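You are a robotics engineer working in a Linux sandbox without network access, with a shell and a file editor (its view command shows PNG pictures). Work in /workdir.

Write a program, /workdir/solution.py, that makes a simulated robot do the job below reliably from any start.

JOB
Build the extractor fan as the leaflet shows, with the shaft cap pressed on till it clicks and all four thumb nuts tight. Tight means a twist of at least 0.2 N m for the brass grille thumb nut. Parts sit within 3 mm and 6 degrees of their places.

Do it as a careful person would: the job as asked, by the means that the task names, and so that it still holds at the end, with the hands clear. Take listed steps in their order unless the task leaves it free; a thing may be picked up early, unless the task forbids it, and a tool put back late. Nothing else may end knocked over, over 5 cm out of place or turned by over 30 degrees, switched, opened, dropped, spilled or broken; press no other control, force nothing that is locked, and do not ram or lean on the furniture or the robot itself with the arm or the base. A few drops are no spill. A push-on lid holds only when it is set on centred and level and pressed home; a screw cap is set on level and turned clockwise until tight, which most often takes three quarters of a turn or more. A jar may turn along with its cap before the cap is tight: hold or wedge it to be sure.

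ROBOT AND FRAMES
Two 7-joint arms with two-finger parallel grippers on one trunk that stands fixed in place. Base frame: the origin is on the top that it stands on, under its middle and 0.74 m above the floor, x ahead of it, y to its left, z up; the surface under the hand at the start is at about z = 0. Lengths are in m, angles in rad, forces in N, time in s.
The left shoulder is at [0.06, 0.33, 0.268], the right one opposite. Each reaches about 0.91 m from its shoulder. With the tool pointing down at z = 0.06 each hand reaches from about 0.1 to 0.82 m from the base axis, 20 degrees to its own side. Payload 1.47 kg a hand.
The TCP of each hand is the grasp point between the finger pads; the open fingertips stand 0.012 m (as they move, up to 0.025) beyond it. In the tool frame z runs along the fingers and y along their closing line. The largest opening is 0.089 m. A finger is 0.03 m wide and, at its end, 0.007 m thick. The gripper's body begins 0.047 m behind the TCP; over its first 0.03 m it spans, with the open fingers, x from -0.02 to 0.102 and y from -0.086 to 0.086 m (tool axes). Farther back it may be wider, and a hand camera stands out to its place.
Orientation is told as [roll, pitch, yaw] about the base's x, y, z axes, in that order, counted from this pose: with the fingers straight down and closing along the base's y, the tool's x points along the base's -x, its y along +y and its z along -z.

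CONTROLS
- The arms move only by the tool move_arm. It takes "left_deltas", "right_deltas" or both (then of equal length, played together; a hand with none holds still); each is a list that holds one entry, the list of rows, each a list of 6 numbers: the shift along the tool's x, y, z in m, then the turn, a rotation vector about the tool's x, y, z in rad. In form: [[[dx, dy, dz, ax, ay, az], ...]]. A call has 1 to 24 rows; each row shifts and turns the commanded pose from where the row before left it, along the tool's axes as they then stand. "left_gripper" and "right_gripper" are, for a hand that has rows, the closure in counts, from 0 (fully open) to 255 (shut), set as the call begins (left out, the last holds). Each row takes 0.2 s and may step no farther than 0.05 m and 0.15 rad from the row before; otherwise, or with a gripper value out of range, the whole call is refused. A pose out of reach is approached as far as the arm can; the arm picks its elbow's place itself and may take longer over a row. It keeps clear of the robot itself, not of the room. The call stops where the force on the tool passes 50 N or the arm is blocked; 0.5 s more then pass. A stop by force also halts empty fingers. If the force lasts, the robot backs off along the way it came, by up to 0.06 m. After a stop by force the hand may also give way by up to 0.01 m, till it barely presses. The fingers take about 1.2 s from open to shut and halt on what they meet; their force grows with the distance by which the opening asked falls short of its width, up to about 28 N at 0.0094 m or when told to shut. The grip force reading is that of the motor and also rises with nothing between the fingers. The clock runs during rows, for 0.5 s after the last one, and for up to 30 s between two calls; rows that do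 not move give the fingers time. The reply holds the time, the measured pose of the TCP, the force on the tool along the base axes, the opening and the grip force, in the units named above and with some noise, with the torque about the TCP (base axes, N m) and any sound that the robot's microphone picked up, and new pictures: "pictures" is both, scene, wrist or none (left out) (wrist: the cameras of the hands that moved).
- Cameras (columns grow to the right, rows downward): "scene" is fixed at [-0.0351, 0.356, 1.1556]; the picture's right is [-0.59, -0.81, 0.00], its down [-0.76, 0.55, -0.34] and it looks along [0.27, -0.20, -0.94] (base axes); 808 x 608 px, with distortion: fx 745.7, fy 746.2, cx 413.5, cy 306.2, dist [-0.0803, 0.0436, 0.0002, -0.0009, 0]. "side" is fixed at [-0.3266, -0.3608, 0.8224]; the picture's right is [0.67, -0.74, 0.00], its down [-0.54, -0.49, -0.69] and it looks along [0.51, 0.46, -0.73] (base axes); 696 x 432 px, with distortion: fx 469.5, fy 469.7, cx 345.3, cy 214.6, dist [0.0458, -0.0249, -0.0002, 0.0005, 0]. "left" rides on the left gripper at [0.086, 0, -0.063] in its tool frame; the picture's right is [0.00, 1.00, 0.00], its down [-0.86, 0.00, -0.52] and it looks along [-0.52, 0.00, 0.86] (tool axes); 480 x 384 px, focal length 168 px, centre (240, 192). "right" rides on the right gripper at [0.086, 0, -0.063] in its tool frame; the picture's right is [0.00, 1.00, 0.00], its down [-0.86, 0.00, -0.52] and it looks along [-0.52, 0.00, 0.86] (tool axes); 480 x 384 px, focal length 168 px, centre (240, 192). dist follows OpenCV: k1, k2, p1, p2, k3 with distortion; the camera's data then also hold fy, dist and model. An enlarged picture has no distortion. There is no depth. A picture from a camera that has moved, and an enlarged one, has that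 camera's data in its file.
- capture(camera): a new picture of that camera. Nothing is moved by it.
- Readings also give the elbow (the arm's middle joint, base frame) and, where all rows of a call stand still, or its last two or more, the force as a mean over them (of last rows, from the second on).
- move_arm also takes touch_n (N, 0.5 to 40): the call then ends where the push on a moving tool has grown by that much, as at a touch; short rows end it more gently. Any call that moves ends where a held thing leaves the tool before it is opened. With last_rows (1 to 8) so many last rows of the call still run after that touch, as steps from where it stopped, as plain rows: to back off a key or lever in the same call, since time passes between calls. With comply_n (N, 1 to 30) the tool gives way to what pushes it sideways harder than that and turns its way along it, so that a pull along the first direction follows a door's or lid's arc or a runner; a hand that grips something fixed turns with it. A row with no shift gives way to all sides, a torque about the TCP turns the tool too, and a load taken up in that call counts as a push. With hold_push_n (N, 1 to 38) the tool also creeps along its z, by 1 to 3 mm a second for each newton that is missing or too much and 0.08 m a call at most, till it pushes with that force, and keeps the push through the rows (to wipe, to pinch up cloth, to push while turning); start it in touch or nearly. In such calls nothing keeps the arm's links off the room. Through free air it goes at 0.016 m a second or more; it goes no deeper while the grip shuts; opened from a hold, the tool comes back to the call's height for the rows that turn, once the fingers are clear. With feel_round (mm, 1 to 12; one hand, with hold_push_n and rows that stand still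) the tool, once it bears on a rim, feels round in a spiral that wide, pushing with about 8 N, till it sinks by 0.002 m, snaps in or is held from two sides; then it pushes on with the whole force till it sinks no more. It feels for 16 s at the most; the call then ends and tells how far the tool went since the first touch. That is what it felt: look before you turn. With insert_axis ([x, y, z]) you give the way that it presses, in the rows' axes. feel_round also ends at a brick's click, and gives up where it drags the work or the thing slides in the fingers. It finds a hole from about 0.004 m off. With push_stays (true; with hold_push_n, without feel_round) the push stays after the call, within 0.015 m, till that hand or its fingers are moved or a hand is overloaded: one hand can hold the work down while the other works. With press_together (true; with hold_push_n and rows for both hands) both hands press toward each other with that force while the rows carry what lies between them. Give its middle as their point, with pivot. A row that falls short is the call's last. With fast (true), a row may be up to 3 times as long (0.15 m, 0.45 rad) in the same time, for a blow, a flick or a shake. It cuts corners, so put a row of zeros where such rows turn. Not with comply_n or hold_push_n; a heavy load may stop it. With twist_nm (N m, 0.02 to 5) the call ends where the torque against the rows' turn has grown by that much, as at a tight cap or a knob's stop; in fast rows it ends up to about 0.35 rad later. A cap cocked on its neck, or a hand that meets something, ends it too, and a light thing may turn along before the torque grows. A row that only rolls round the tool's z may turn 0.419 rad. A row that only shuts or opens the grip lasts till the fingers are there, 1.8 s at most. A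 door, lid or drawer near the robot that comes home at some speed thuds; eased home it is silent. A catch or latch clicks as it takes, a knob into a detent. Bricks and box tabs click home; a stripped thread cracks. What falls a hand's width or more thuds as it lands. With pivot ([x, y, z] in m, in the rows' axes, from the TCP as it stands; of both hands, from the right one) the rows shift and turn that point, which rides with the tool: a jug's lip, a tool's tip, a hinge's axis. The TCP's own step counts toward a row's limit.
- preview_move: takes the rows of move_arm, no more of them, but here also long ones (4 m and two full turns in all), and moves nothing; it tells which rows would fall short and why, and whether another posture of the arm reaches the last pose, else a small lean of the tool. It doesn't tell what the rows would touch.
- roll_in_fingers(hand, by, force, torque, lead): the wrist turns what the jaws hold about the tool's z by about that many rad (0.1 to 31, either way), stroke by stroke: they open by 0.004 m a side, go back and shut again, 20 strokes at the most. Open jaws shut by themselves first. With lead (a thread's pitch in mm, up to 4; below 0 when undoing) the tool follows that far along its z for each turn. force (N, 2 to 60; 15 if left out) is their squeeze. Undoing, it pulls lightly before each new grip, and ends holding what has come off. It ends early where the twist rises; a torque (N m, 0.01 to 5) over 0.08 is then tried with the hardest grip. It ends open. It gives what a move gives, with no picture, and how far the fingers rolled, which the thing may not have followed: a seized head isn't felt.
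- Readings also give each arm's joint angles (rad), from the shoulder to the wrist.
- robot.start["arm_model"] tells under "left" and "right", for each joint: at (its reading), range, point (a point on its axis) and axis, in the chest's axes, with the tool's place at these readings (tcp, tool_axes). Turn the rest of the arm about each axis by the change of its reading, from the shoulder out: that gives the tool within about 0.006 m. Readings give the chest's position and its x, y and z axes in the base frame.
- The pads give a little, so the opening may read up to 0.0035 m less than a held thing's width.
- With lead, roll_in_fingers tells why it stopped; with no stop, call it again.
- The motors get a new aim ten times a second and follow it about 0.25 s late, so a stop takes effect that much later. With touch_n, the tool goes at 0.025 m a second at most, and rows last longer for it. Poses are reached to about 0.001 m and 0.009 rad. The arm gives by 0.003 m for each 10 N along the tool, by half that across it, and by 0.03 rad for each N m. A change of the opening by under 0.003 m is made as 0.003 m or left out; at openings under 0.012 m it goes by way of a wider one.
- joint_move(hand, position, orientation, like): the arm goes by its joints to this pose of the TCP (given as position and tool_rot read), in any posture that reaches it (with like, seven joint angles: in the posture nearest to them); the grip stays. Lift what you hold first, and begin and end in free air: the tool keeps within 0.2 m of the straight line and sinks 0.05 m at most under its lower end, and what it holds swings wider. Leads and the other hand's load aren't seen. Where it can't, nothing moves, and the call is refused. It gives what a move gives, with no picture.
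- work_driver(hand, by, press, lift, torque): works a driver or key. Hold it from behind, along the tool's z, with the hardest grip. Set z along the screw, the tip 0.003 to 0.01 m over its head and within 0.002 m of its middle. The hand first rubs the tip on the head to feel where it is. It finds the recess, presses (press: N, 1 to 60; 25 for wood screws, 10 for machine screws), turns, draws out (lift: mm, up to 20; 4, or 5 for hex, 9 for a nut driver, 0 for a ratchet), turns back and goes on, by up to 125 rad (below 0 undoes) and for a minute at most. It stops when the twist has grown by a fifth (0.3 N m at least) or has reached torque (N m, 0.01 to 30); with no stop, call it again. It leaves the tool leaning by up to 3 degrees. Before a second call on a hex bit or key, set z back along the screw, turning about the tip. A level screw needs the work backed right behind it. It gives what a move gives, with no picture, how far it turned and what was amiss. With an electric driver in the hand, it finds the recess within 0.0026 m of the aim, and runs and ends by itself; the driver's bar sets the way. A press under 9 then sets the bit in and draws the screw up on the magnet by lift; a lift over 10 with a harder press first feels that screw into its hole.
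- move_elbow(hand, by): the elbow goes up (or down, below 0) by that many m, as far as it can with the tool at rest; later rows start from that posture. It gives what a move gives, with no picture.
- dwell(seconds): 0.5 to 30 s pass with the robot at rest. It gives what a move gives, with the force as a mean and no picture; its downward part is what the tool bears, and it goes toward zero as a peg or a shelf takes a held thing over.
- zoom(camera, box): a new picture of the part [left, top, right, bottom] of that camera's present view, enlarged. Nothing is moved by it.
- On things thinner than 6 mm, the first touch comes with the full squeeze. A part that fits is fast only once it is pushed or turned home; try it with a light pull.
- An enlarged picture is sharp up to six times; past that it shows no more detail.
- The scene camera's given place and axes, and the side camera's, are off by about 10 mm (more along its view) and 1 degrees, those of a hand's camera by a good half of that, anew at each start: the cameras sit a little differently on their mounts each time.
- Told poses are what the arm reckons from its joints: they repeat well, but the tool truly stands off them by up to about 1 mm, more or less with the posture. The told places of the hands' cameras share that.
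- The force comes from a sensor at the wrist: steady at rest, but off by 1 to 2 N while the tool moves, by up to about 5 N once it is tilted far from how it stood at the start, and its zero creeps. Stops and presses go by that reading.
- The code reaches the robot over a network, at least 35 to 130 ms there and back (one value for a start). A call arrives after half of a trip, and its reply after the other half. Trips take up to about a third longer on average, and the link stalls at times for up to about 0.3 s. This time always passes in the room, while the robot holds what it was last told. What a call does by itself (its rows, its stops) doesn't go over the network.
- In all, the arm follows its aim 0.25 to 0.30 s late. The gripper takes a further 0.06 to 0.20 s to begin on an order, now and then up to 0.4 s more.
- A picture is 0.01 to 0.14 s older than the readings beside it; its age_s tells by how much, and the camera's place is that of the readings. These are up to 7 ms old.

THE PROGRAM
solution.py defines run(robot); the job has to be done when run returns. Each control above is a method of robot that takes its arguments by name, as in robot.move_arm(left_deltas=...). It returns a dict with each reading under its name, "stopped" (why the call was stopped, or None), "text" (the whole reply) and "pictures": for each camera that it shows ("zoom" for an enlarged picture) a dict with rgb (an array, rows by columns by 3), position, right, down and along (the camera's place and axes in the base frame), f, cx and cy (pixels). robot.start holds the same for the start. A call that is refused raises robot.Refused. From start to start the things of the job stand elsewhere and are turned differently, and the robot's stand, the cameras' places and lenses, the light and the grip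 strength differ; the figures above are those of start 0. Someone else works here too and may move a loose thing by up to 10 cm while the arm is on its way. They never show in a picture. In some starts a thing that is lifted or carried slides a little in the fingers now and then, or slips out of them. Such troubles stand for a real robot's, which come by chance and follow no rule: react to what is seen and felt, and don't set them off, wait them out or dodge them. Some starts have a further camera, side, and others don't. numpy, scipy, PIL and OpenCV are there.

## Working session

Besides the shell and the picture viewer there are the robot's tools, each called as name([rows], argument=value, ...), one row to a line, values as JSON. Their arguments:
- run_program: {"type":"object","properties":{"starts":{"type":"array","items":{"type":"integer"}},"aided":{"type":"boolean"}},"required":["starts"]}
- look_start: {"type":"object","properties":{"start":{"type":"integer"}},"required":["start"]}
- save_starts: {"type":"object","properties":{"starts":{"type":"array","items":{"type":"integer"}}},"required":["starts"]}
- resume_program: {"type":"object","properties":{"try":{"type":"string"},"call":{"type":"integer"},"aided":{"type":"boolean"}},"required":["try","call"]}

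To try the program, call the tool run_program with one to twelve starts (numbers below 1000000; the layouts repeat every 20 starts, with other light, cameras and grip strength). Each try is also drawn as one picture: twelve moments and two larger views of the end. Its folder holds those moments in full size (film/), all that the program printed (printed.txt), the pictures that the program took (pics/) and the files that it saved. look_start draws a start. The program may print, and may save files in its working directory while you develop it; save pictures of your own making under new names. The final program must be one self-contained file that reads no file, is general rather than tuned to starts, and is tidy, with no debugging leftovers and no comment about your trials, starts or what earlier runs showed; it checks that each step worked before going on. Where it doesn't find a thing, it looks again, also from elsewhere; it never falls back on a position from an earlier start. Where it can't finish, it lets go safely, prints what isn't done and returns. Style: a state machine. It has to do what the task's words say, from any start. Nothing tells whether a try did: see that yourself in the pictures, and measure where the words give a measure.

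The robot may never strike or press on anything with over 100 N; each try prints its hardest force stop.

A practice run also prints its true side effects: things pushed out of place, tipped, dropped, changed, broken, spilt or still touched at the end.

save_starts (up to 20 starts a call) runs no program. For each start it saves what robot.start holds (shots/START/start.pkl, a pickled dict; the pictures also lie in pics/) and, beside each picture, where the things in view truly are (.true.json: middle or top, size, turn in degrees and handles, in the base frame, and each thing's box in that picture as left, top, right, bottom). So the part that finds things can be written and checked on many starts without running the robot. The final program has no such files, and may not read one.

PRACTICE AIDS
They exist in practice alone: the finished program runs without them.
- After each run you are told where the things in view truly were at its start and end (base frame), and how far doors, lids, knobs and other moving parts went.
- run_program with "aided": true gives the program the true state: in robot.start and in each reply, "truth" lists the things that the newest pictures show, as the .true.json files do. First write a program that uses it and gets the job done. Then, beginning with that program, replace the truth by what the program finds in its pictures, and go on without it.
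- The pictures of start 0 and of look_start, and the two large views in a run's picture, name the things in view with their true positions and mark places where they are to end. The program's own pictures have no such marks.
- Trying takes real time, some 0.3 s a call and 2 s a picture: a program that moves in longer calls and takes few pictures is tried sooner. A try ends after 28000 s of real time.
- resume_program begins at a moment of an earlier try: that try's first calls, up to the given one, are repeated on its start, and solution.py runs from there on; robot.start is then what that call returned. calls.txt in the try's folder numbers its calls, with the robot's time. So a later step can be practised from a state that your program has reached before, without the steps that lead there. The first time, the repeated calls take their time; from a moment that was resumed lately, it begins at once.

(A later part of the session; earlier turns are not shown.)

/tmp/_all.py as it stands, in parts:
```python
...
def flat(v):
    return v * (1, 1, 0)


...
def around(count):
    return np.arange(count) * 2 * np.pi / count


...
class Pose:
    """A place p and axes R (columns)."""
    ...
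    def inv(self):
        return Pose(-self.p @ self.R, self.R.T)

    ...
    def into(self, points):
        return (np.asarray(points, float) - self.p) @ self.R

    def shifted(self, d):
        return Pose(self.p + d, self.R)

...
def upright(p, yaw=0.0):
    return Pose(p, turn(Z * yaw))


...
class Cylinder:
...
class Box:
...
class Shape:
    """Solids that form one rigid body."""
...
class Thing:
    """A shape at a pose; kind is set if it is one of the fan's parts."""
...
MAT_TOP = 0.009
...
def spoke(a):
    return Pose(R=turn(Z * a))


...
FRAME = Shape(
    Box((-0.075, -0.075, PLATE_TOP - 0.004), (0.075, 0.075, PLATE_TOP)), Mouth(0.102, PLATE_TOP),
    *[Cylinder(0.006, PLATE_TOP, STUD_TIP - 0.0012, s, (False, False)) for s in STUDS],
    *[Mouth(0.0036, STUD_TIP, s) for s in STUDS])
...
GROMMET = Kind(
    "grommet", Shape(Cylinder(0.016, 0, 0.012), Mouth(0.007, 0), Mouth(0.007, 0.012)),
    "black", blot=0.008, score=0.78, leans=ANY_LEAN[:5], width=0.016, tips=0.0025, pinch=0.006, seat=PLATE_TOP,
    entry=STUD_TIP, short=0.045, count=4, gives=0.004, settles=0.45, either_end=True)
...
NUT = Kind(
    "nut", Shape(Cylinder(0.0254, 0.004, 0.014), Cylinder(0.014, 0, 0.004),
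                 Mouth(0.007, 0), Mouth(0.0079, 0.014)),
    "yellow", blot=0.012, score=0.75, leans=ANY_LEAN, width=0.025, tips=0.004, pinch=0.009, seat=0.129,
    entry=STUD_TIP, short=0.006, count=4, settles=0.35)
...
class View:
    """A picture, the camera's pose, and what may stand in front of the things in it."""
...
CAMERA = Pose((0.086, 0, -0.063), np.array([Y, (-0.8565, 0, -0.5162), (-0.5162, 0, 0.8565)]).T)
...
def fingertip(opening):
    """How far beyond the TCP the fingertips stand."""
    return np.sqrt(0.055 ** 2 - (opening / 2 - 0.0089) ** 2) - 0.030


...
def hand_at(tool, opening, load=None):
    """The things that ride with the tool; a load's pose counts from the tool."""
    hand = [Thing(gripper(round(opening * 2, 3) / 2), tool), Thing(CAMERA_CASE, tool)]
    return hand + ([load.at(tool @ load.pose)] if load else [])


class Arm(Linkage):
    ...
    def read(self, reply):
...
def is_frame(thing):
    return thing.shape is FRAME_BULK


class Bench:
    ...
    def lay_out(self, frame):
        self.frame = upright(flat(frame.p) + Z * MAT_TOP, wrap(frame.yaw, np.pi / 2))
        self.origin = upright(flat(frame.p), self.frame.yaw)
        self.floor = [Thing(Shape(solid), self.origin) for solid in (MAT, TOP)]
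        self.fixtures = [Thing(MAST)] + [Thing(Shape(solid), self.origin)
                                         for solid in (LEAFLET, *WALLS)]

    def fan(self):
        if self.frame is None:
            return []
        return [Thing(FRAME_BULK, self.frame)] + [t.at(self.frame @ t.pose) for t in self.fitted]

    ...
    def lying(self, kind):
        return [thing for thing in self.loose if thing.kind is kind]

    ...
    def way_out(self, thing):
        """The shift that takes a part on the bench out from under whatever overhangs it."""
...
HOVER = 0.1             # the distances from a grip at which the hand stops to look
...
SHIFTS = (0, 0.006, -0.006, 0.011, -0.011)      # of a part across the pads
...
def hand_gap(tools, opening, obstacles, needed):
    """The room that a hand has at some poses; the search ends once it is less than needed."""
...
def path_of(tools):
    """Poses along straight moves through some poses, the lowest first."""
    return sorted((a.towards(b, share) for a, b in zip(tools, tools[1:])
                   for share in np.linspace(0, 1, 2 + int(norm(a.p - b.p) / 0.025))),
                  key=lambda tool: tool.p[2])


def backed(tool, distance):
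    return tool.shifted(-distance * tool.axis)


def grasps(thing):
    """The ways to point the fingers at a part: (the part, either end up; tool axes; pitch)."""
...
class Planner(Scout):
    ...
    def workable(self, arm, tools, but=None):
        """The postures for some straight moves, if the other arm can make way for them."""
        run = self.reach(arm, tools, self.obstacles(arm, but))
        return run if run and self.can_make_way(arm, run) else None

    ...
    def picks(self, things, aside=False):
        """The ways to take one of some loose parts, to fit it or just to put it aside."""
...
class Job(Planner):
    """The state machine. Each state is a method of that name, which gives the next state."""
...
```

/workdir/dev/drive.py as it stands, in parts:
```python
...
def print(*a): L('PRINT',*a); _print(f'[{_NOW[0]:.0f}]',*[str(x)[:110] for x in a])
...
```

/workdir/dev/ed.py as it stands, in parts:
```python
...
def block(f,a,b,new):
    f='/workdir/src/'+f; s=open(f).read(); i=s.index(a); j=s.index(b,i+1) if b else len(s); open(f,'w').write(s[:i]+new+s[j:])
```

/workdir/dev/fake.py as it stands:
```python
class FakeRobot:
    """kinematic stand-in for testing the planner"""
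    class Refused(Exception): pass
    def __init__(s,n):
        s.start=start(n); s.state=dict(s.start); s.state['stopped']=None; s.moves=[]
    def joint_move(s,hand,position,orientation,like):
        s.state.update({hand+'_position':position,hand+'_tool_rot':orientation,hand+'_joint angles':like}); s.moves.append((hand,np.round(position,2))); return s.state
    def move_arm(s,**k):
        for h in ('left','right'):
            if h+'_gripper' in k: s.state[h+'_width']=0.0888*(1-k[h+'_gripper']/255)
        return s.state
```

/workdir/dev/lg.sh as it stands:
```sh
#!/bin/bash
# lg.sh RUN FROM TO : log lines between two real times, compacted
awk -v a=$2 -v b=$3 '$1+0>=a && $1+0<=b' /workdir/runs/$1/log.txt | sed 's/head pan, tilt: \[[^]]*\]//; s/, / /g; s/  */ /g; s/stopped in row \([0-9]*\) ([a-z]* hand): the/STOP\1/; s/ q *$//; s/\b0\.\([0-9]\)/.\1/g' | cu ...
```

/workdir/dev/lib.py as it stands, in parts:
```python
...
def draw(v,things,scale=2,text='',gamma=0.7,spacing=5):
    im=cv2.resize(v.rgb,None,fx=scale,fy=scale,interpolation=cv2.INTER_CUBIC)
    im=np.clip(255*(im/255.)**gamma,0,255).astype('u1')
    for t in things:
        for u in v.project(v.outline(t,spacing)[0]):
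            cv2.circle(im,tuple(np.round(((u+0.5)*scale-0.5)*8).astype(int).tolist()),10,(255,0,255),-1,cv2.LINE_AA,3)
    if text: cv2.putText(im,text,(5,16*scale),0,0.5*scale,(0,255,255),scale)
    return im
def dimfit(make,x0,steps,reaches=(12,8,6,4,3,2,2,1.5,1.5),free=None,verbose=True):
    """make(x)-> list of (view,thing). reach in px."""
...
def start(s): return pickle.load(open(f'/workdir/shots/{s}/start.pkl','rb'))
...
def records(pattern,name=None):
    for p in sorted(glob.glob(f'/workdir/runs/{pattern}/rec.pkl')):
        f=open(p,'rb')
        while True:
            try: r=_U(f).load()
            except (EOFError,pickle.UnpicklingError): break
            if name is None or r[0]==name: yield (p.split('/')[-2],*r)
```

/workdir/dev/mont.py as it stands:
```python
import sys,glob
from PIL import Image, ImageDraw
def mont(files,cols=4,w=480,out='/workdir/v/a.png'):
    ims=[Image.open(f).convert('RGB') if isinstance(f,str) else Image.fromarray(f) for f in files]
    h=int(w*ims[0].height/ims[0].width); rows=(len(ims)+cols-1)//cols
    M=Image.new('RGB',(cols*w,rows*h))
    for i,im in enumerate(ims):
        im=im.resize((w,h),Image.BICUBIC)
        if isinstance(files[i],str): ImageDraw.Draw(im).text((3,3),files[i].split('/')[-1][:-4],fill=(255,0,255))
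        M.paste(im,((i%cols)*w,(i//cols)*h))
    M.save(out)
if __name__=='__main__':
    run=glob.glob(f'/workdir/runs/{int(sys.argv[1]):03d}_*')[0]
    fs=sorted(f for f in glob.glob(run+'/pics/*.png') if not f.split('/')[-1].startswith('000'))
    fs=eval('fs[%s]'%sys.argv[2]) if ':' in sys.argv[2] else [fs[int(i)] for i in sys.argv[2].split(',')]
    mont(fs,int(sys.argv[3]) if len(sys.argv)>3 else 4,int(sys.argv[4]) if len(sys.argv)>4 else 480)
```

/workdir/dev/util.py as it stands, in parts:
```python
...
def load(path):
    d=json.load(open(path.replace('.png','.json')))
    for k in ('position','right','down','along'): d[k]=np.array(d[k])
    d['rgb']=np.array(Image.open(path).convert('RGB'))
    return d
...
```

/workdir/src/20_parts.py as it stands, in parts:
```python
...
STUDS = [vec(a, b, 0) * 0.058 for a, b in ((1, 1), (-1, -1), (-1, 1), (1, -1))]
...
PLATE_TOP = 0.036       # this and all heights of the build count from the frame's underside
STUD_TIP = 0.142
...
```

View /workdir/v/a.png

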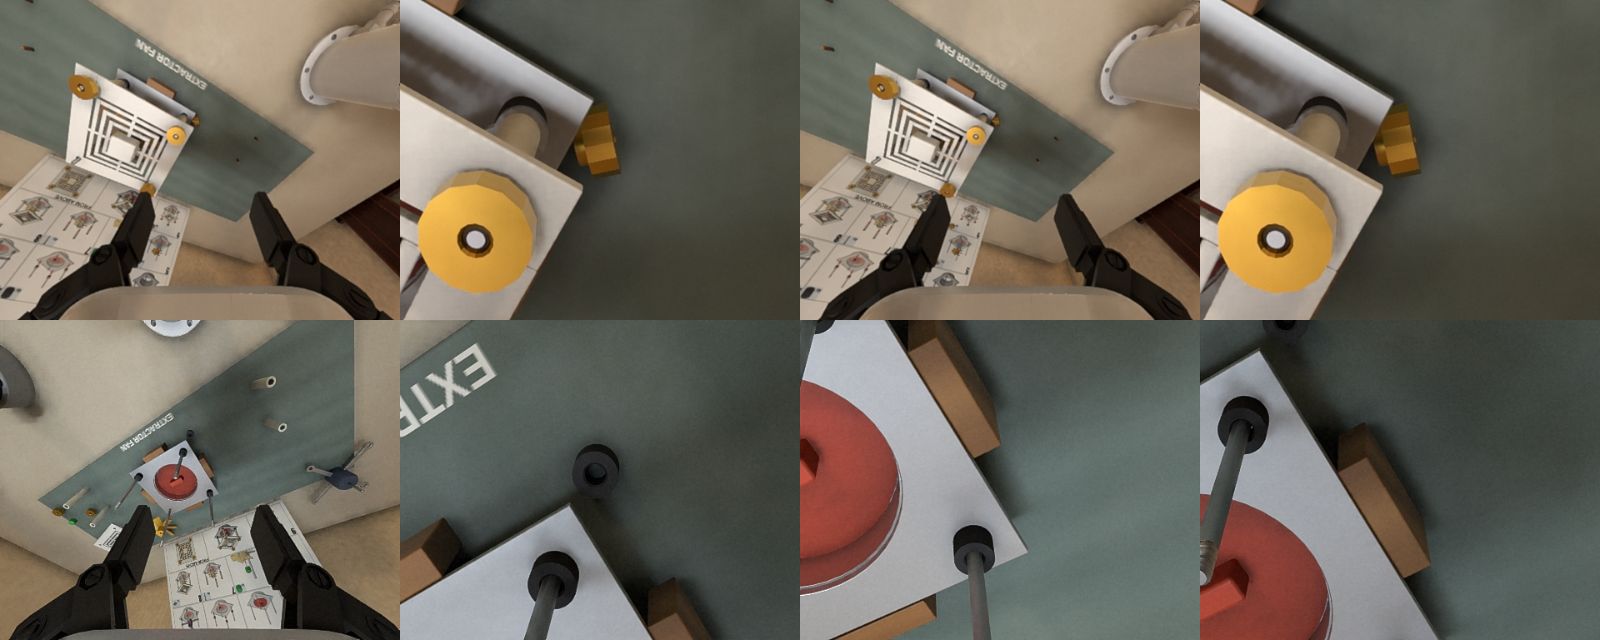

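```bash
cd /workdir; cat > /tmp/t2.py <<'EOF'
exec(open('/workdir/dev/lib.py').read())
exec(open('/workdir/dev/fake.py').read())
def job_from(run,n,k=-1):
    st=[r for r in records(run,'state')][k]
    J=Job(FakeRobot(n)); b=J.bench; b.lay_out(st[2]); b.frame=st[2]; b.loose=st[3]; b.fitted=st[4]; b.fixtures+=st[5]
    return J
if __name__=='__main__':
  for run,n,kind,pose in (('021_start62',2,NUT,None),('021_start72',12,GROMMET,None),('021_start68',8,GROMMET,None)):
    J=job_from(run,n); b=J.bench
    t=[r[3].thing for r in records(run,'recognise') if r[3] and r[2][1] is kind and r[3].thing.foot<0.02][-1] if n!=8 else b.lying(kind)[0]
    b.loose=[x for x in b.loose if x.kind is not kind]+[t]
    print(run,b.frame.p,b.frame.yaw,t.pose.p,t.pose.axis,'rel',b.frame.into(t.middle),'way_out',b.way_out(t))
    t0=time.time(); p=next(J.picks([t]),None); print(time.time()-t0,p and (p.arm.hand,p.tools[1].p,p.tools[1].axis))
EOF
OMP_NUM_THREADS=1 python3 /tmp/t2.py
python3 - <<'EOF'
import cv2,numpy as np,json
ims=[]
for s in (0,2,5,7):
    import os
    f=f'/workdir/shots/{s}/pics/000_side.png'
    if not os.path.exists(f): continue
    im=cv2.imread(f); T=json.load(open(f.replace('.png','.true.json')))['things']
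    ims.append(im)
print(len(ims))
EOF
```

```text
021_start62 [0.3306 0.0608 0.0094] 0.0036401047259911 [0.2785 0.14   0.0199] [-0.6626  0.7466 -0.06  ] rel [-0.0563  0.0846  0.0101] way_out [0.006  0.0104 0.002 ]
5.178208112716675 None
021_start72 [0.3296 0.1589 0.009 ] -0.010000329474398778 [0.2558 0.2427 0.0093] [-0.0034  0.0065  1.    ] rel [-0.0747  0.083   0.0063] way_out [0.0104 0.006  0.002 ]
13.692984580993652 None
021_start68 [0.2797 0.111  0.0089] 0.003116036380683768 [0.1384 0.2538 0.0045] [-0.6491 -0.137   0.7482] rel [-0.1448  0.1425  0.0001] way_out None
3.0703771114349365 ('left', array([0.1361, 0.2485, 0.0349]), array([-0.4709,  0.1469, -0.8699]))
4
```

```bash
cd /workdir; python3 - <<'EOF'
import cv2,numpy as np,json,os,pickle
ims=[]
for s in (0,2,5,7):
    S=pickle.load(open(f'/workdir/shots/{s}/start.pkl','rb')); P=S['pictures']['side']
    T=json.load(open(f'/workdir/shots/{s}/pics/000_scene.true.json'))['things']
    sl=np.array([t['centre'] for t in T if 'sleeve' in t['name']]); c=np.r_[(sl.min(0)+sl.max(0))[:2]/2+[0.055,0],0.03]
    d=c-np.array(P['position']); u=P['cx']+P['f']*(d@P['right'])/(d@P['along']); v=P['cy']+P['f']*(d@P['down'])/(d@P['along'])
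    im=P['rgb'][int(v)-55:int(v)+45,int(u)-70:int(u)+70,::-1]
    ims.append(cv2.resize(im,None,fx=3,fy=3,interpolation=cv2.INTER_CUBIC))
cv2.imwrite('v/a.png',np.hstack(ims))
EOF
```

```text
(no output)
```

View /workdir/v/a.png

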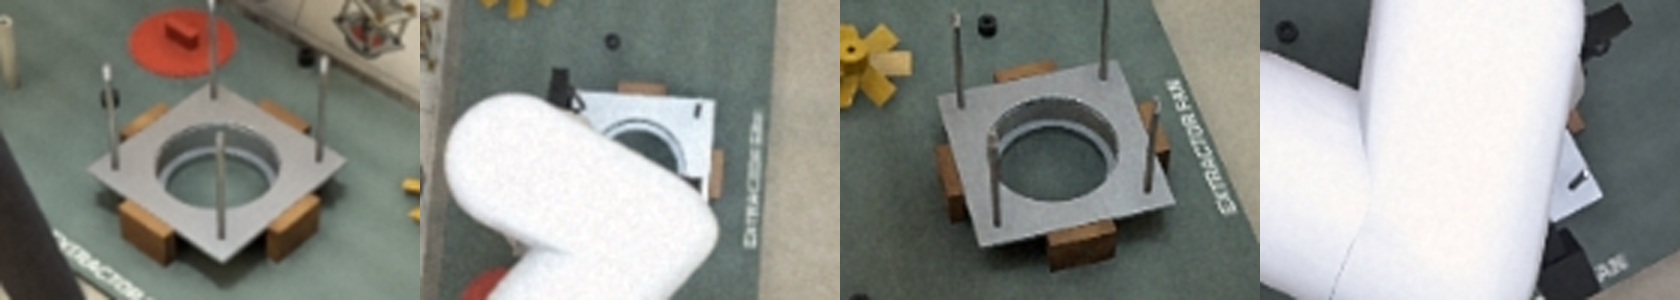

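```bash
cd /workdir && cat > /tmp/t3.py <<'EOF'
exec(open('/workdir/dev/lib.py').read())
V=[]
for run in ('021_start72','021_start68','021_start64'):
    n=0
    for r in records(run,'fit_from'):
        V.append((r[2][0][0],r[3].thing.pose)); n+=1
        if n>=7: break
V=V[::2]
def blocks(x,pose):
    return Thing(Shape(*[Box((x[0],-x[2],0),(x[1],x[2],x[3]),spoke(a)) for a in around(4)]),pose)
def make(x):
    out=[]
    for v,p in V:
        v.covers=[c for c in v.covers if not is_frame(c) and c.shape is not FRAME]+[Thing(FRAME,p)]
        out.append((v,blocks(x,upright(flat(p.p)+Z*MAT_TOP,0))))
    return out
x=dimfit(make,[0.076,0.088,0.026,0.034],[0.0003]*4,reaches=(8,6,4,3,2,2))
print(x)
ims=[draw(v,[t],1) for v,t in make(x)][:8]
cv2.imwrite('v/a.png',np.vstack([np.hstack([cv2.resize(i,(400,320)) for i in ims[k:k+4]]) for k in (0,4)])[...,::-1])
EOF
OMP_NUM_THREADS=1 python3 /tmp/t3.py
```

```text
Traceback (most recent call last):
  File "/tmp/t3.py", line 17, in <module>
    x=dimfit(make,[0.076,0.088,0.026,0.034],[0.0003]*4,reaches=(8,6,4,3,2,2))
  File "<string>", line 39, in dimfit
  File "<string>", line 37, in res
ValueError: need at least one array to concatenate
```

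View /workdir/v/a.png

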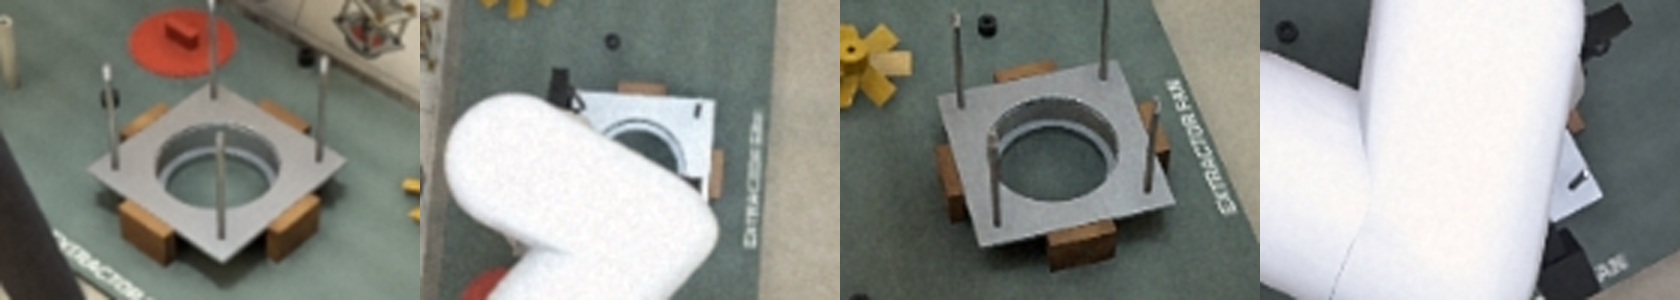

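```bash
cd /workdir && cat > /tmp/t3.py <<'EOF'
exec(open('/workdir/dev/lib.py').read())
V=[]
for run in ('021_start72','021_start68','021_start64'):
    fr=None; n=0
    for r in records(run):
        if r[1]=='state': fr=r[2]
        if r[1] in('see_on_fan','fit_from','locate_fan') and fr is not None:
            v=r[2][0][0]; print(run,r[1],v.f if hasattr(v,'f') else '',end=';')
            V.append((v,fr)); n+=1
            if n>=4: break
for f in sorted(glob.glob('runs/021_start72/pics/*_zoom.json'))[:3]: print(open(f).read()[:400])
print(len(V))
EOF
OMP_NUM_THREADS=1 python3 /tmp/t3.py; sed -n 1,75p src/30_vision.py
```

```text
021_start72 see_on_fan [614.2 614.2];021_start72 see_on_fan [1007.6 1007.6];021_start72 see_on_fan [1007.6 1007.6];021_start72 see_on_fan [1007.6 1007.6];021_start68 see_on_fan [644.9 644.9];021_start68 see_on_fan [1007.6 1007.6];021_start68 see_on_fan [1007.6 1007.6];021_start68 see_on_fan [1007.6 1007.6];021_start64 see_on_fan [624.9 624.9];021_start64 see_on_fan [1007.6 1007.6];021_start64 see_on_fan [1007.6 1007.6];021_start64 see_on_fan [1007.6 1007.6];{"position": [0.2757, 0.1676, 0.2818], "right": [0.003, 1.0, 0.0], "down": [0.856, -0.0026, 0.517], "along": [0.517, -0.0016, -0.856], "f": 363.1, "cx": 240.0, "cy": 292.5, "age_s": 0.046}
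{"position": [0.3087, 0.1105, 0.3323], "right": [-0.8655, 0.5009, -0.003], "down": [0.4268, 0.7405, 0.5193], "along": [0.2623, 0.4482, -0.8546], "f": 424.3, "cx": 237.5, "cy": 333.5, "age_s": 0.036}
{"position": [0.375, 0.1102, 0.2815], "right": [-0.8657, -0.5006, -0.0012], "down": [-0.4282, 0.7394, 0.5196], "along": [-0.2591, 0.4502, -0.8544], "f": 364.3, "cx": 238.9, "cy": 292.9, "age_s": 0.036}
12
# ---------------------------------------------------------------- pictures

class View:
    """A picture, the camera's pose, and what may stand in front of the things in it."""

    def __init__(self, picture, mount=Pose(), covers=(), gains=1.0):
        self.rgb = np.ascontiguousarray(picture["rgb"], np.uint8)
        axes = np.array([picture[k] for k in ("right", "down", "along")], float).T
        self.told = Pose(picture["position"], axes)
        self.camera = self.told @ mount
        self.f = vec(picture["f"], picture.get("fy", picture["f"]))
        self.centre = vec(picture["cx"], picture["cy"]) - 0.5
        self.dist = picture.get("dist")
        self.size = vec(self.rgb.shape[1], self.rgb.shape[0])
        self.covers = list(covers)
        self.tone = cv2.GaussianBlur((self.rgb * gains).astype(np.float32), (0, 0), 0.8)

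    def without(self, uncover):
        """The same view, less the covers for which uncover holds."""
        view = copy.copy(self)
        view.covers = [cover for cover in self.covers if not uncover(cover)]
        return view

    def project(self, points):
        c = self.camera.into(points)
        xy = c[..., :2] / np.maximum(c[..., 2:], 1e-4)
        if self.dist is not None:
            r2 = np.minimum((xy ** 2).sum(-1, keepdims=True), 2.5)
            xy = xy * (1 + self.dist[0] * r2 + self.dist[1] * r2 ** 2)
        return xy * self.f + self.centre

    def rays(self, uv):
        """The directions through pixels of a picture without distortion."""
        xy = (np.asarray(uv, float) - self.centre) / self.f
        return unit(np.insert(xy, 2, 1, axis=-1) @ self.camera.R.T)

    def on_level(self, uv, z):
        ray = self.rays(uv)
        return self.camera.p + ray * (z - self.camera.p[2]) / np.minimum(ray[..., 2:], -1e-3)

    def pixel(self, point):
        """The size of a pixel at that point, in m."""
        return max(self.camera.into(point)[2], 0.02) / self.f[0]

    def shows(self, points, margin=3):
        uv = self.project(points)
        seen = ((uv > margin) & (uv < self.size - 1 - margin)).all(-1)
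        for cover in self.covers:
            seen[seen] = ~cover.hides(self.camera.p, points[seen], 0.0007)
        return seen

    def share_shown(self, thing):
        return self.shows(thing.points[::1 + len(thing.points) // 150]).mean()

    def outline(self, thing, spacing=5, whole=False):
        """The edge points of a thing that should show, and their tangents (base frame)."""
        eye = thing.pose.into(self.camera.p)
        edges = thing.shape.edges(eye, spacing * self.pixel(thing.middle))
        towards = unit(eye - edges[:, :3])
        keep = ~thing.shape.hides(eye, edges[:, :3] + 0.0006 * towards, -0.0001)
        keep &= np.abs((towards * edges[:, 3:]).sum(1)) < 0.97
        points, tangents = thing.pose.out(edges[keep, :3]), edges[keep, 3:] @ thing.pose.R.T
        seen = slice(None) if whole else self.shows(points)
        return points[seen], tangents[seen]

    def find_edges(self, points, tangents, reach):
        """Looks across the outline for the likeliest edge within reach of each point.

        Gives the direction of each search, how far along it the edge lies, and its clearness.
        """
        uv = self.project(points)
        along = unit(self.project(points + 1e-4 * tangents) - uv)
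        across = along[:, ::-1] * (1, -1)
        slant = np.stack([((self.project(points + 1e-4 * d) - uv) * across).sum(1) / 1e-4
                          for d in (X, Y, Z)], 1)
```

```bash
cd /workdir && cat > /tmp/t3.py <<'EOF'
exec(open('/workdir/dev/lib.py').read())
V=[]
for run in ('021_start72','021_start64'):
    st=next(records(run,'state')); fr=st[2]
    for f in sorted(glob.glob(f'runs/{run}/pics/*_zoom.json'))[:4]:
        P=json.load(open(f)); P['rgb']=cv2.imread(f.replace('json','png'))[...,::-1]
        v=View(P,st[6][0][0]); tool=v.told@CAMERA.inv()
        v.covers=[Thing(FRAME,fr),hand_at(tool,0.0888)[0]]
        V.append((v,fr))
def blocks(x,pose):
    return Thing(Shape(*[Box((x[0],-x[2],0),(x[1],x[2],x[3]),spoke(a)) for a in around(4)]),pose)
def make(x):
    return [(v,blocks(x,upright(flat(p.p)+Z*MAT_TOP,0))) for v,p in V]
x=dimfit(make,[0.076,0.088,0.026,0.034],[0.0003]*4,reaches=(8,6,4,3,2,2))
print(x)
ims=[draw(v,[t],1) for v,t in make(x)][:8]
cv2.imwrite('v/a.png',np.vstack([np.hstack([cv2.resize(i,(420,336)) for i in ims[k:k+4]]) for k in (0,4)])[...,::-1])
EOF
OMP_NUM_THREADS=1 python3 /tmp/t3.py
```

```text
rms 0.35 inl 0.9 1261
[0.0763 0.0874 0.0249 0.0363]
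```

View /workdir/v/a.png

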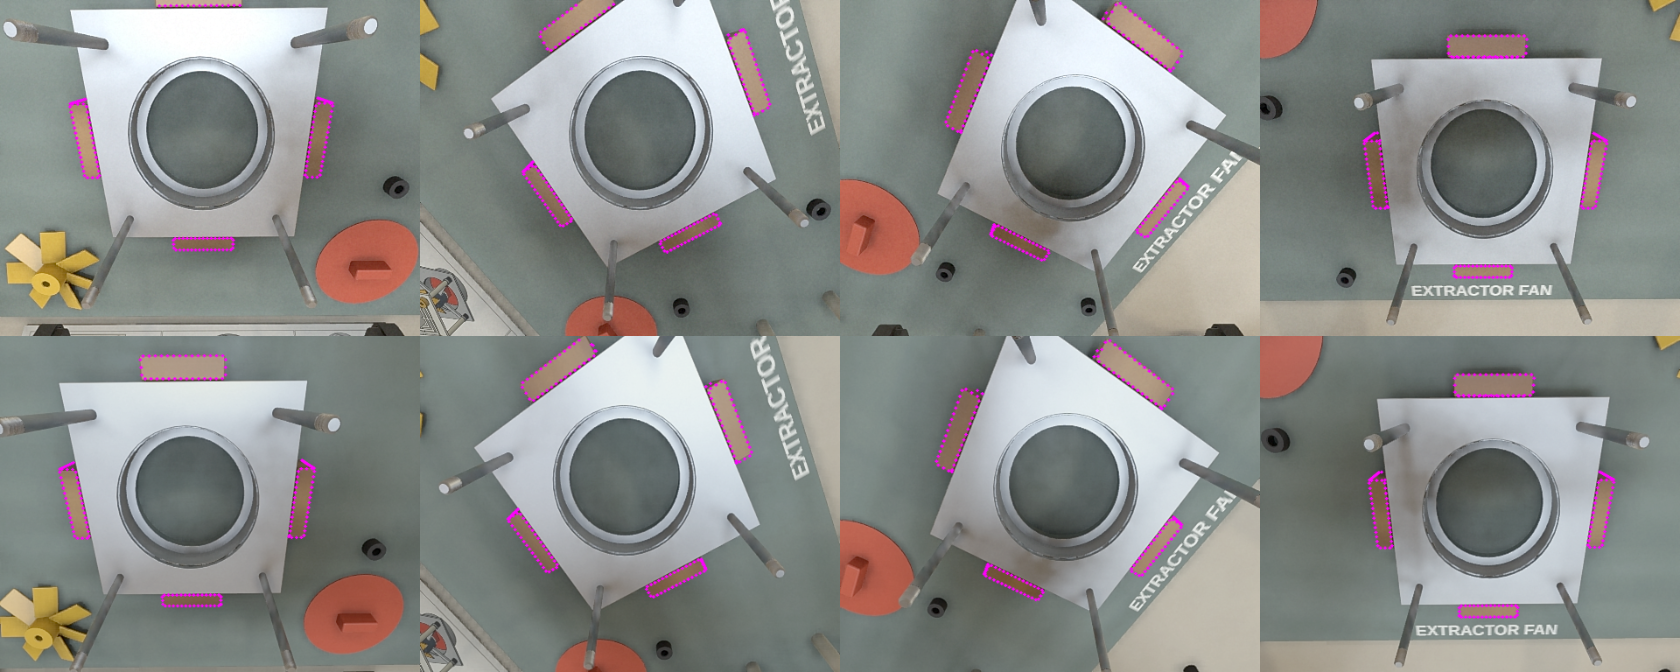

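```bash
cd /workdir && cp -r src /tmp/src_021 && cat > /tmp/e1.py <<'EOF'
exec(open('/workdir/dev/ed.py').read())
block('20_parts.py','FRAME_BULK = Shape(','ANY_LEAN =','''FRAME_BULK = Shape(     # the plate, the duct under it, the jig's four blocks and the studs
    *[Box((0.051, -0.075, PLATE_TOP - 0.005), (0.075, 0.075, PLATE_TOP), spoke(a)) for a in around(4)],
    *[Box((0.051, -0.02, 0), (0.06, 0.02, PLATE_TOP), spoke(a + np.pi / 4)) for a in around(4)],
    *[Box((0.051, -0.026, 0), (0.0885, 0.026, PLATE_TOP), spoke(a)) for a in around(4)],
    *[Cylinder(0.006, PLATE_TOP, STUD_TIP, s) for s in STUDS])

''')
EOF
cat dev/ed.py; python3 /tmp/e1.py; sed -n '/^FRAME_BULK/,/^FLAP/p' src/20_parts.py; OMP_NUM_THREADS=1 python3 /tmp/t2.py
```

```text
def sub(f,a,b,n=1):
    f='/workdir/src/'+f if not f.startswith('/') else f
    s=open(f).read(); assert s.count(a)>=1,(f,a); assert n!=1 or s.count(a)==1,('many',f,a); open(f,'w').write(s.replace(a,b))
def block(f,a,b,new):
    f='/workdir/src/'+f; s=open(f).read(); i=s.index(a); j=s.index(b,i+1) if b else len(s); open(f,'w').write(s[:i]+new+s[j:])
FRAME_BULK = Shape(     # the plate, the duct under it, the jig's four blocks and the studs
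    *[Box((0.051, -0.075, PLATE_TOP - 0.005), (0.075, 0.075, PLATE_TOP), spoke(a)) for a in around(4)],
    *[Box((0.051, -0.02, 0), (0.06, 0.02, PLATE_TOP), spoke(a + np.pi / 4)) for a in around(4)],
    *[Box((0.051, -0.026, 0), (0.0885, 0.026, PLATE_TOP), spoke(a)) for a in around(4)],
    *[Cylinder(0.006, PLATE_TOP, STUD_TIP, s) for s in STUDS])

ANY_LEAN = (0, 0.4, 0.8, 1.2, np.pi / 2, 2.2, np.pi)
FLAP = Kind(
021_start62 [0.3306 0.0608 0.0094] 0.0036401047259911 [0.2785 0.14   0.0199] [-0.6626  0.7466 -0.06  ] rel [-0.0563  0.0846  0.0101] way_out [0.006  0.0104 0.002 ]
4.9710400104522705 None
021_start72 [0.3296 0.1589 0.009 ] -0.010000329474398778 [0.2558 0.2427 0.0093] [-0.0034  0.0065  1.    ] rel [-0.0747  0.083   0.0063] way_out [0.0104 0.006  0.002 ]
13.620948314666748 None
021_start68 [0.2797 0.111  0.0089] 0.003116036380683768 [0.1384 0.2538 0.0045] [-0.6491 -0.137   0.7482] rel [-0.1448  0.1425  0.0001] way_out None
2.9528467655181885 ('left', array([0.1361, 0.2485, 0.0349]), array([-0.4709,  0.1469, -0.8699]))
```

```bash
cd /workdir && cat > /tmp/t4.py <<'EOF'
__name__='x'
exec(open('/tmp/t2.py').read())
from collections import Counter
for run,n,kind in (('021_start62',2,NUT),('021_start72',12,GROMMET)):
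    J=job_from(run,n); b=J.bench
    t=[r[3].thing for r in records(run,'recognise') if r[3] and r[2][1] is kind and r[3].thing.foot<0.02][-1]
    b.loose=[x for x in b.loose if x.kind is not kind]+[t]
    C=Counter(); good=[]
    shift=b.way_out(t); lift=Z*0.17
    for part,axes,pitch in grasps(t):
      for depth in dict.fromkeys((kind.pinch - kind.tips, 0.0035, 0.001)):
        for along in SHIFTS:
            pinch=part.pose.out(Z*kind.pinch); tool=Pose(pinch+axes@(along,0,depth-fingertip(kind.width)),axes)
            op=kind.width+0.006
            if hand_gap([tool],kind.width,b.floor,0.0011)<0.0011 or hand_gap([tool],op,b.floor,0.0011)<0.0011: C['floor']+=1; continue
            if hand_gap([tool],op,[t],0.0015)<0.0015: C['self']+=1; continue
            if hand_gap([tool],op,b.fan(),0.002)<0.002: C['fan']+=1; continue
            if hand_gap(path_of([backed(tool,HOVER),tool]),op,b.fan(),0.002)<0.002: C['way in']+=1; continue
            up=hand_gap(path_of([tool,tool.shifted(shift),tool.shifted(flat(shift)+lift)]),op,b.fan(),0.002)>=0.002
            C['up' if up else 'no way up']+=1
            w=[a.hand for a in J.arms if J.workable(a,[backed(tool,HOVER),tool],t)] if len(good)<400 and along in(0,0.011) else None
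            good.append((axes[:,2].round(2),round(axes[2,0],2),along,depth,up,w))
    print(run,C)
    for g in [g for g in good if g[-1] is not None][::max(1,len(good)//50)][:24]: print(g)
EOF
OMP_NUM_THREADS=1 python3 /tmp/t4.py
```

```text
021_start62 Counter({'floor': 1789, 'fan': 251})
021_start72 Counter({'floor': 2224, 'fan': 893, 'no way up': 3})
(array([ 0.39, -0.68, -0.62]), np.float64(0.79), 0.011, 0.001, np.False_, [])
(array([ 0.43, -0.75, -0.49]), np.float64(0.87), 0.011, 0.001, np.False_, [])
(array([ 0.47, -0.81, -0.36]), np.float64(0.93), 0.011, 0.001, np.False_, [])
```

```bash
cd /workdir && for s in 65 77 64; do a=$(grep "== fit impeller" runs/021_start$s/log.txt | head -1 | awk '{print $1}'); echo "--- $s"; dev/lg.sh 021_start$s $a $((a+150)) 135 | grep -v "fit_held\|fit locate\|fit fit_from" | sed 's/ T [-.0-9]* w/ w/; s/ mo / /; s/#[0-9]* [0-9.]*//' | head -42; done
```

```text
--- 65
 618 in hand True [-.1 -.4 .2] [-.2 -.5 -.6] err[1.5 .1 .2] tilt 0/0
 618 == fit impeller t=334.7 call=293
 622  jo l [.295 .1382 .2212] [-.005 -.138 2.48] F [.6 1.0 -.5] w .0259 q [.7 -.4 .0 2.5 .0 1.3 .0]
 622 in hand True [ .4 -.3 -0. ] [-.1 .3 .3] err[1.8 .3 .9] tilt 0/0
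 625  l [.3327 .1087 .2218] [.001 -.148 2.478] F [.6 .6 -.4] w .0259
 627  l [.332 .1082 .1756] [-.007 -.15 2.48] F [.5 1.0 .0] w .0259
 627 in hand True [-.2 .1 -.3] [-.2 0. .1] err[1.4 .6 .6] tilt 0/1
 629  l [.3325 .1079 .1684] [-.004 -.141 2.48] F [.6 .8 -.2] w .0259
 634  l [.3334 .1079 .1577] [-.004 -.143 2.48] F [.4 .4 -.8] w .0259 q STOP4 force on the tool changed by as much as
 634 touch left P[.3325 .1079 .1522] -> .0055
 640  l [.3334 .1079 .1577] [-.004 -.143 2.48] F [.2 .5 -1.6] w .0259
 648  l [.3335 .1078 .1577] [-.004 -.143 2.48] F [-1.9 2.2 4.5] w .0259
 655  l [.3339 .1075 .1572] [-.004 -.14 2.48] F [-1.4 1.8 8.9] w .0259
 662  l [.3343 .107 .1565] [-.004 -.14 2.48] F [-2.2 2.3 10.1] w .0259
 668  l [.3343 .1069 .1564] [-.005 -.138 2.48] F [-.4 2.6 11.1] w .0259
 674  l [.3342 .1069 .156] [-.005 -.134 2.48] F [.5 1.7 11.8] w .0259
 680  l [.3343 .1071 .1557] [-.002 -.136 2.48] F [-1.1 .3 12.2] w .0259
 687  l [.3343 .107 .1553] [-.005 -.135 2.48] F [-.2 1.9 13.9] w .0259
 693  l [.3345 .1069 .155] [-.005 -.135 2.48] F [-.1 2.2 14.3] w .0259
 699  l [.3353 .1066 .1543] [-.001 -.134 2.48] F [-1.1 .5 15.2] w .0259
 706  l [.3352 .1068 .1542] [-.004 -.142 2.48] F [.8 1.3 -2.5] w .0259
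 706 push left .1522 17 -> .1543
 707 in hand True [-2.8 .1 -0. ] [ .1 -7. -.4] err[1.8 .6 .5] tilt 7/8
 714  l [.3351 .1068 .1541] [-.004 -.143 2.48] F [-.2 1.4 .0] w .0259 q STOP1 force on the tool changed by as much a
 714 touch left P[.3352 .1068 .1498] -> .0043
 719  l [.3351 .1068 .1541] [-.004 -.143 2.48] F [.2 1.2 .0] w .0259
 725  l [.3352 .1067 .1541] [-.003 -.145 2.48] F [-2.4 3.5 7.0] w .0259
 731  l [.3356 .1064 .1538] [-.003 -.143 2.48] F [-3.0 3.8 10.2] w .0259
 738  l [.3358 .106 .1536] [-.003 -.141 2.48] F [-2.1 2.7 11.7] w .0259
 744  l [.3359 .1058 .1534] [-.005 -.138 2.48] F [-.1 2.6 13.1] w .0259
 749  l [.3362 .1054 .1529] [-.005 -.136 2.48] F [-.4 2.9 14.0] w .0259
 755  l [.3362 .1054 .1529] [-.005 -.136 2.48] F [-.1 2.3 14.7] w .0259
 762  l [.3362 .1054 .1528] [-.005 -.135 2.48] F [-1.2 3.0 16.9] w .0259
 768  l [.3363 .1054 .1528] [-.004 -.14 2.48] F [.5 1.0 .2] w .0259
 768 push left .1498 17 -> .1528
--- 77
 1026  l [.409 .0112 .2224] [-.007 .005 -1.569] F [-.7 .3 -.8] w .026
 1026 in hand True [-1. .2 -.8] [ .3 -.1 .2] err[.2 1.1 .8] tilt 1/0
 1026 == fit impeller t=484.8 call=384
 1028  jo l [.2867 .1105 .2206] [.004 .002 -1.41] F [-.5 .0 -.3] w .026 q [.7 -.5 .0 2.6 .0 1.1 2.5]
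 1029 in hand True [ .4 -.1 .8] [-.1 -.1 .1] err[.1 .8 .3] tilt 0/1
 1031  l [.2799 .1591 .2213] [.004 .002 -1.41] F [-.4 .4 -.7] w .026
 1032  l [.2796 .1605 .1753] [.002 .005 -1.412] F [-.7 .4 -.5] w .026
 1033 in hand True [-0. -0. -.3] [ .1 -0. 0. ] err[-.1 .8 .2] tilt 0/0
 1034  l [.2797 .1588 .1689] [.002 .005 -1.41] F [-.4 .3 -.4] w .026
 1039  l [.2792 .1591 .1583] [.002 .005 -1.412] F [.1 .6 -1.4] w .026 q STOP4 force on the tool changed by as much as
 1039 touch left P[.2797 .1588 .1524] -> .0060
 1046  l [.2793 .159 .1583] [.002 .005 -1.412] F [-.5 .7 -2.1] w .026
 1053  l [.2794 .159 .1583] [.0 .007 -1.41] F [-2.6 2.2 3.9] w .026
 1060  l [.2799 .1586 .1572] [.0 .007 -1.41] F [-4.0 3.2 7.3] w .026
 1066  l [.2801 .1587 .1566] [.002 .003 -1.412] F [-4.0 2.0 8.4] w .026
 1073  l [.2801 .1583 .1561] [.003 .003 -1.412] F [-3.1 2.6 10.1] w .026
 1080  l [.28 .1582 .1554] [.005 .002 -1.412] F [-3.5 2.2 11.5] w .026
 1086  l [.2801 .1581 .155] [.005 .0 -1.412] F [-3.6 2.1 12.2] w .026
 1092  l [.28 .1578 .1549] [.009 .0 -1.412] F [-1.4 2.9 11.7] w .026
 1098  l [.28 .1581 .1548] [.009 -.001 -1.412] F [-1.6 1.5 12.7] w .026
 1104  l [.28 .1581 .1546] [.009 -.001 -1.412] F [-1.6 1.6 13.2] w .026
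 1110  l [.2799 .1578 .1539] [.009 -.001 -1.412] F [-2.1 1.6 14.3] w .026
 1116  l [.2799 .1578 .1539] [.007 .007 -1.412] F [-.4 .1 -2.8] w .026
 1116 push left .1524 17 -> .1539
 1117 in hand True [ 2. -.1 -.5] [.3 5.8 .3] err[.2 .8 .3] tilt 6/6
 1121  l [.2802 .1576 .1539] [.007 .007 -1.412] F [-.7 .5 -.3] w .026 q STOP1 force on the tool changed by as much as
 1121 touch left P[.2799 .1578 .1498] -> .0041
 1126  l [.2801 .1576 .1539] [.007 .007 -1.412] F [-.4 .1 -.2] w .026
 1132  l [.2802 .1575 .1538] [.005 .007 -1.412] F [-3.3 2.5 7.0] w .026
 1140  l [.2804 .1573 .1537] [.005 .008 -1.412] F [-4.9 3.5 11.1] w .026
 1149  l [.2806 .1572 .1534] [.005 .005 -1.412] F [-5.3 1.9 12.5] w .026
 1156  l [.2805 .1571 .1533] [.009 .003 -1.412] F [-3.3 1.0 13.4] w .026
 1163  l [.2806 .1569 .1531] [.011 .002 -1.412] F [-3.8 1.0 14.8] w .026
 1170  l [.2804 .1569 .153] [.014 .0 -1.412] F [-1.3 .5 13.9] w .026
 1176  l [.2804 .1568 .1529] [.014 .0 -1.412] F [-1.8 .7 15.6] w .026
--- 64
 697 in hand True [ .1 -.4 -.3] [-.2 .5 -.2] err[ .5 -.6 .2] tilt 1/0
 697 == fit impeller t=357.8 call=310
 700  jo l [.3293 .1101 .2209] [-.001 -.007 1.575] F [.0 .3 .4] w .0258 q [.7 -.4 -.0 2.5 -.0 1.1 -.9]
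 701 in hand True [-.1 0. .2] [.1 .1 .2] err[-.3 0. .4] tilt 0/1
 704  l [.3295 .0596 .2216] [-.002 -.007 1.573] F [-.6 .1 .6] w .0258
 706  l [.3303 .0615 .1758] [-.003 -.012 1.573] F [-.7 -.1 .6] w .0258
 707 in hand True [ .3 -.1 -.2] [-.1 -.1 -.1] err[-.2 -.8 .5] tilt 0/1
 709  l [.3291 .0605 .1685] [-.002 -.014 1.573] F [-.1 .7 .4] w .0258
 714  l [.3295 .0598 .158] [-.003 -.012 1.573] F [-.1 -.5 -1.2] w .0258 q STOP4 force on the tool changed by as much
 714 touch left P[.3291 .0605 .1526] -> .0054
 722  l [.3295 .0597 .158] [-.003 -.012 1.573] F [-.7 -.2 -1.7] w .0258
 730  l [.3295 .0597 .158] [-.002 -.014 1.573] F [-2.7 1.9 4.6] w .0258
 739  l [.3296 .0596 .1579] [-.002 -.016 1.573] F [-4.2 3.4 8.9] w .0258
 747  l [.3296 .0596 .1574] [-.005 -.012 1.573] F [-3.1 2.6 10.4] w .0258
 753  l [.3296 .0596 .1573] [-.005 -.012 1.573] F [-3.3 2.7 11.1] w .0258
 760  l [.3298 .0593 .1568] [-.005 -.012 1.573] F [-3.7 3.1 12.6] w .0258
 767  l [.3296 .0595 .1566] [-.012 -.005 1.573] F [-1.2 1.1 11.6] w .0258
 772  l [.3296 .0595 .1563] [-.012 -.005 1.573] F [-1.5 1.4 13.1] w .0258
 778  l [.3294 .0596 .1565] [-.012 -.005 1.573] F [-1.8 1.6 13.5] w .0258
 785  l [.3295 .0598 .1555] [-.012 -.002 1.571] F [-2.2 .1 13.7] w .0258
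 791  l [.3295 .0598 .1555] [-.012 -.002 1.571] F [-2.5 .3 14.5] w .0258
 797  l [.3295 .0598 .1555] [-.005 -.009 1.573] F [-.4 -.5 -2.4] w .0258
 797 push left .1526 17 -> .1555
 798 in hand True [-.6 -.2 .1] [ 0. -.7 .1] err[ .2 -.1 .1] tilt 1/2
 804  l [.3296 .0597 .1555] [-.005 -.01 1.573] F [-1.0 .3 .2] w .0258 q STOP1 force on the tool changed by as much a
 804 touch left P[.3295 .0598 .1507] -> .0048
 809  l [.3295 .0597 .1555] [-.005 -.01 1.573] F [-.4 .0 .4] w .0258
 815  l [.3296 .0597 .1554] [-.005 -.01 1.573] F [-3.0 2.2 6.9] w .0258
 823  l [.3297 .0595 .1554] [-.004 -.012 1.572] F [-4.5 3.6 11.1] w .0258
 830  l [.3297 .0593 .1553] [-.007 -.008 1.572] F [-3.5 2.8 13.8] w .0258
 837  l [.3297 .0593 .1553] [-.007 -.008 1.572] F [-3.5 2.7 13.5] w .0258
 843  l [.3297 .0593 .1552] [-.009 -.006 1.571] F [-4.0 1.5 15.0] w .0258
```

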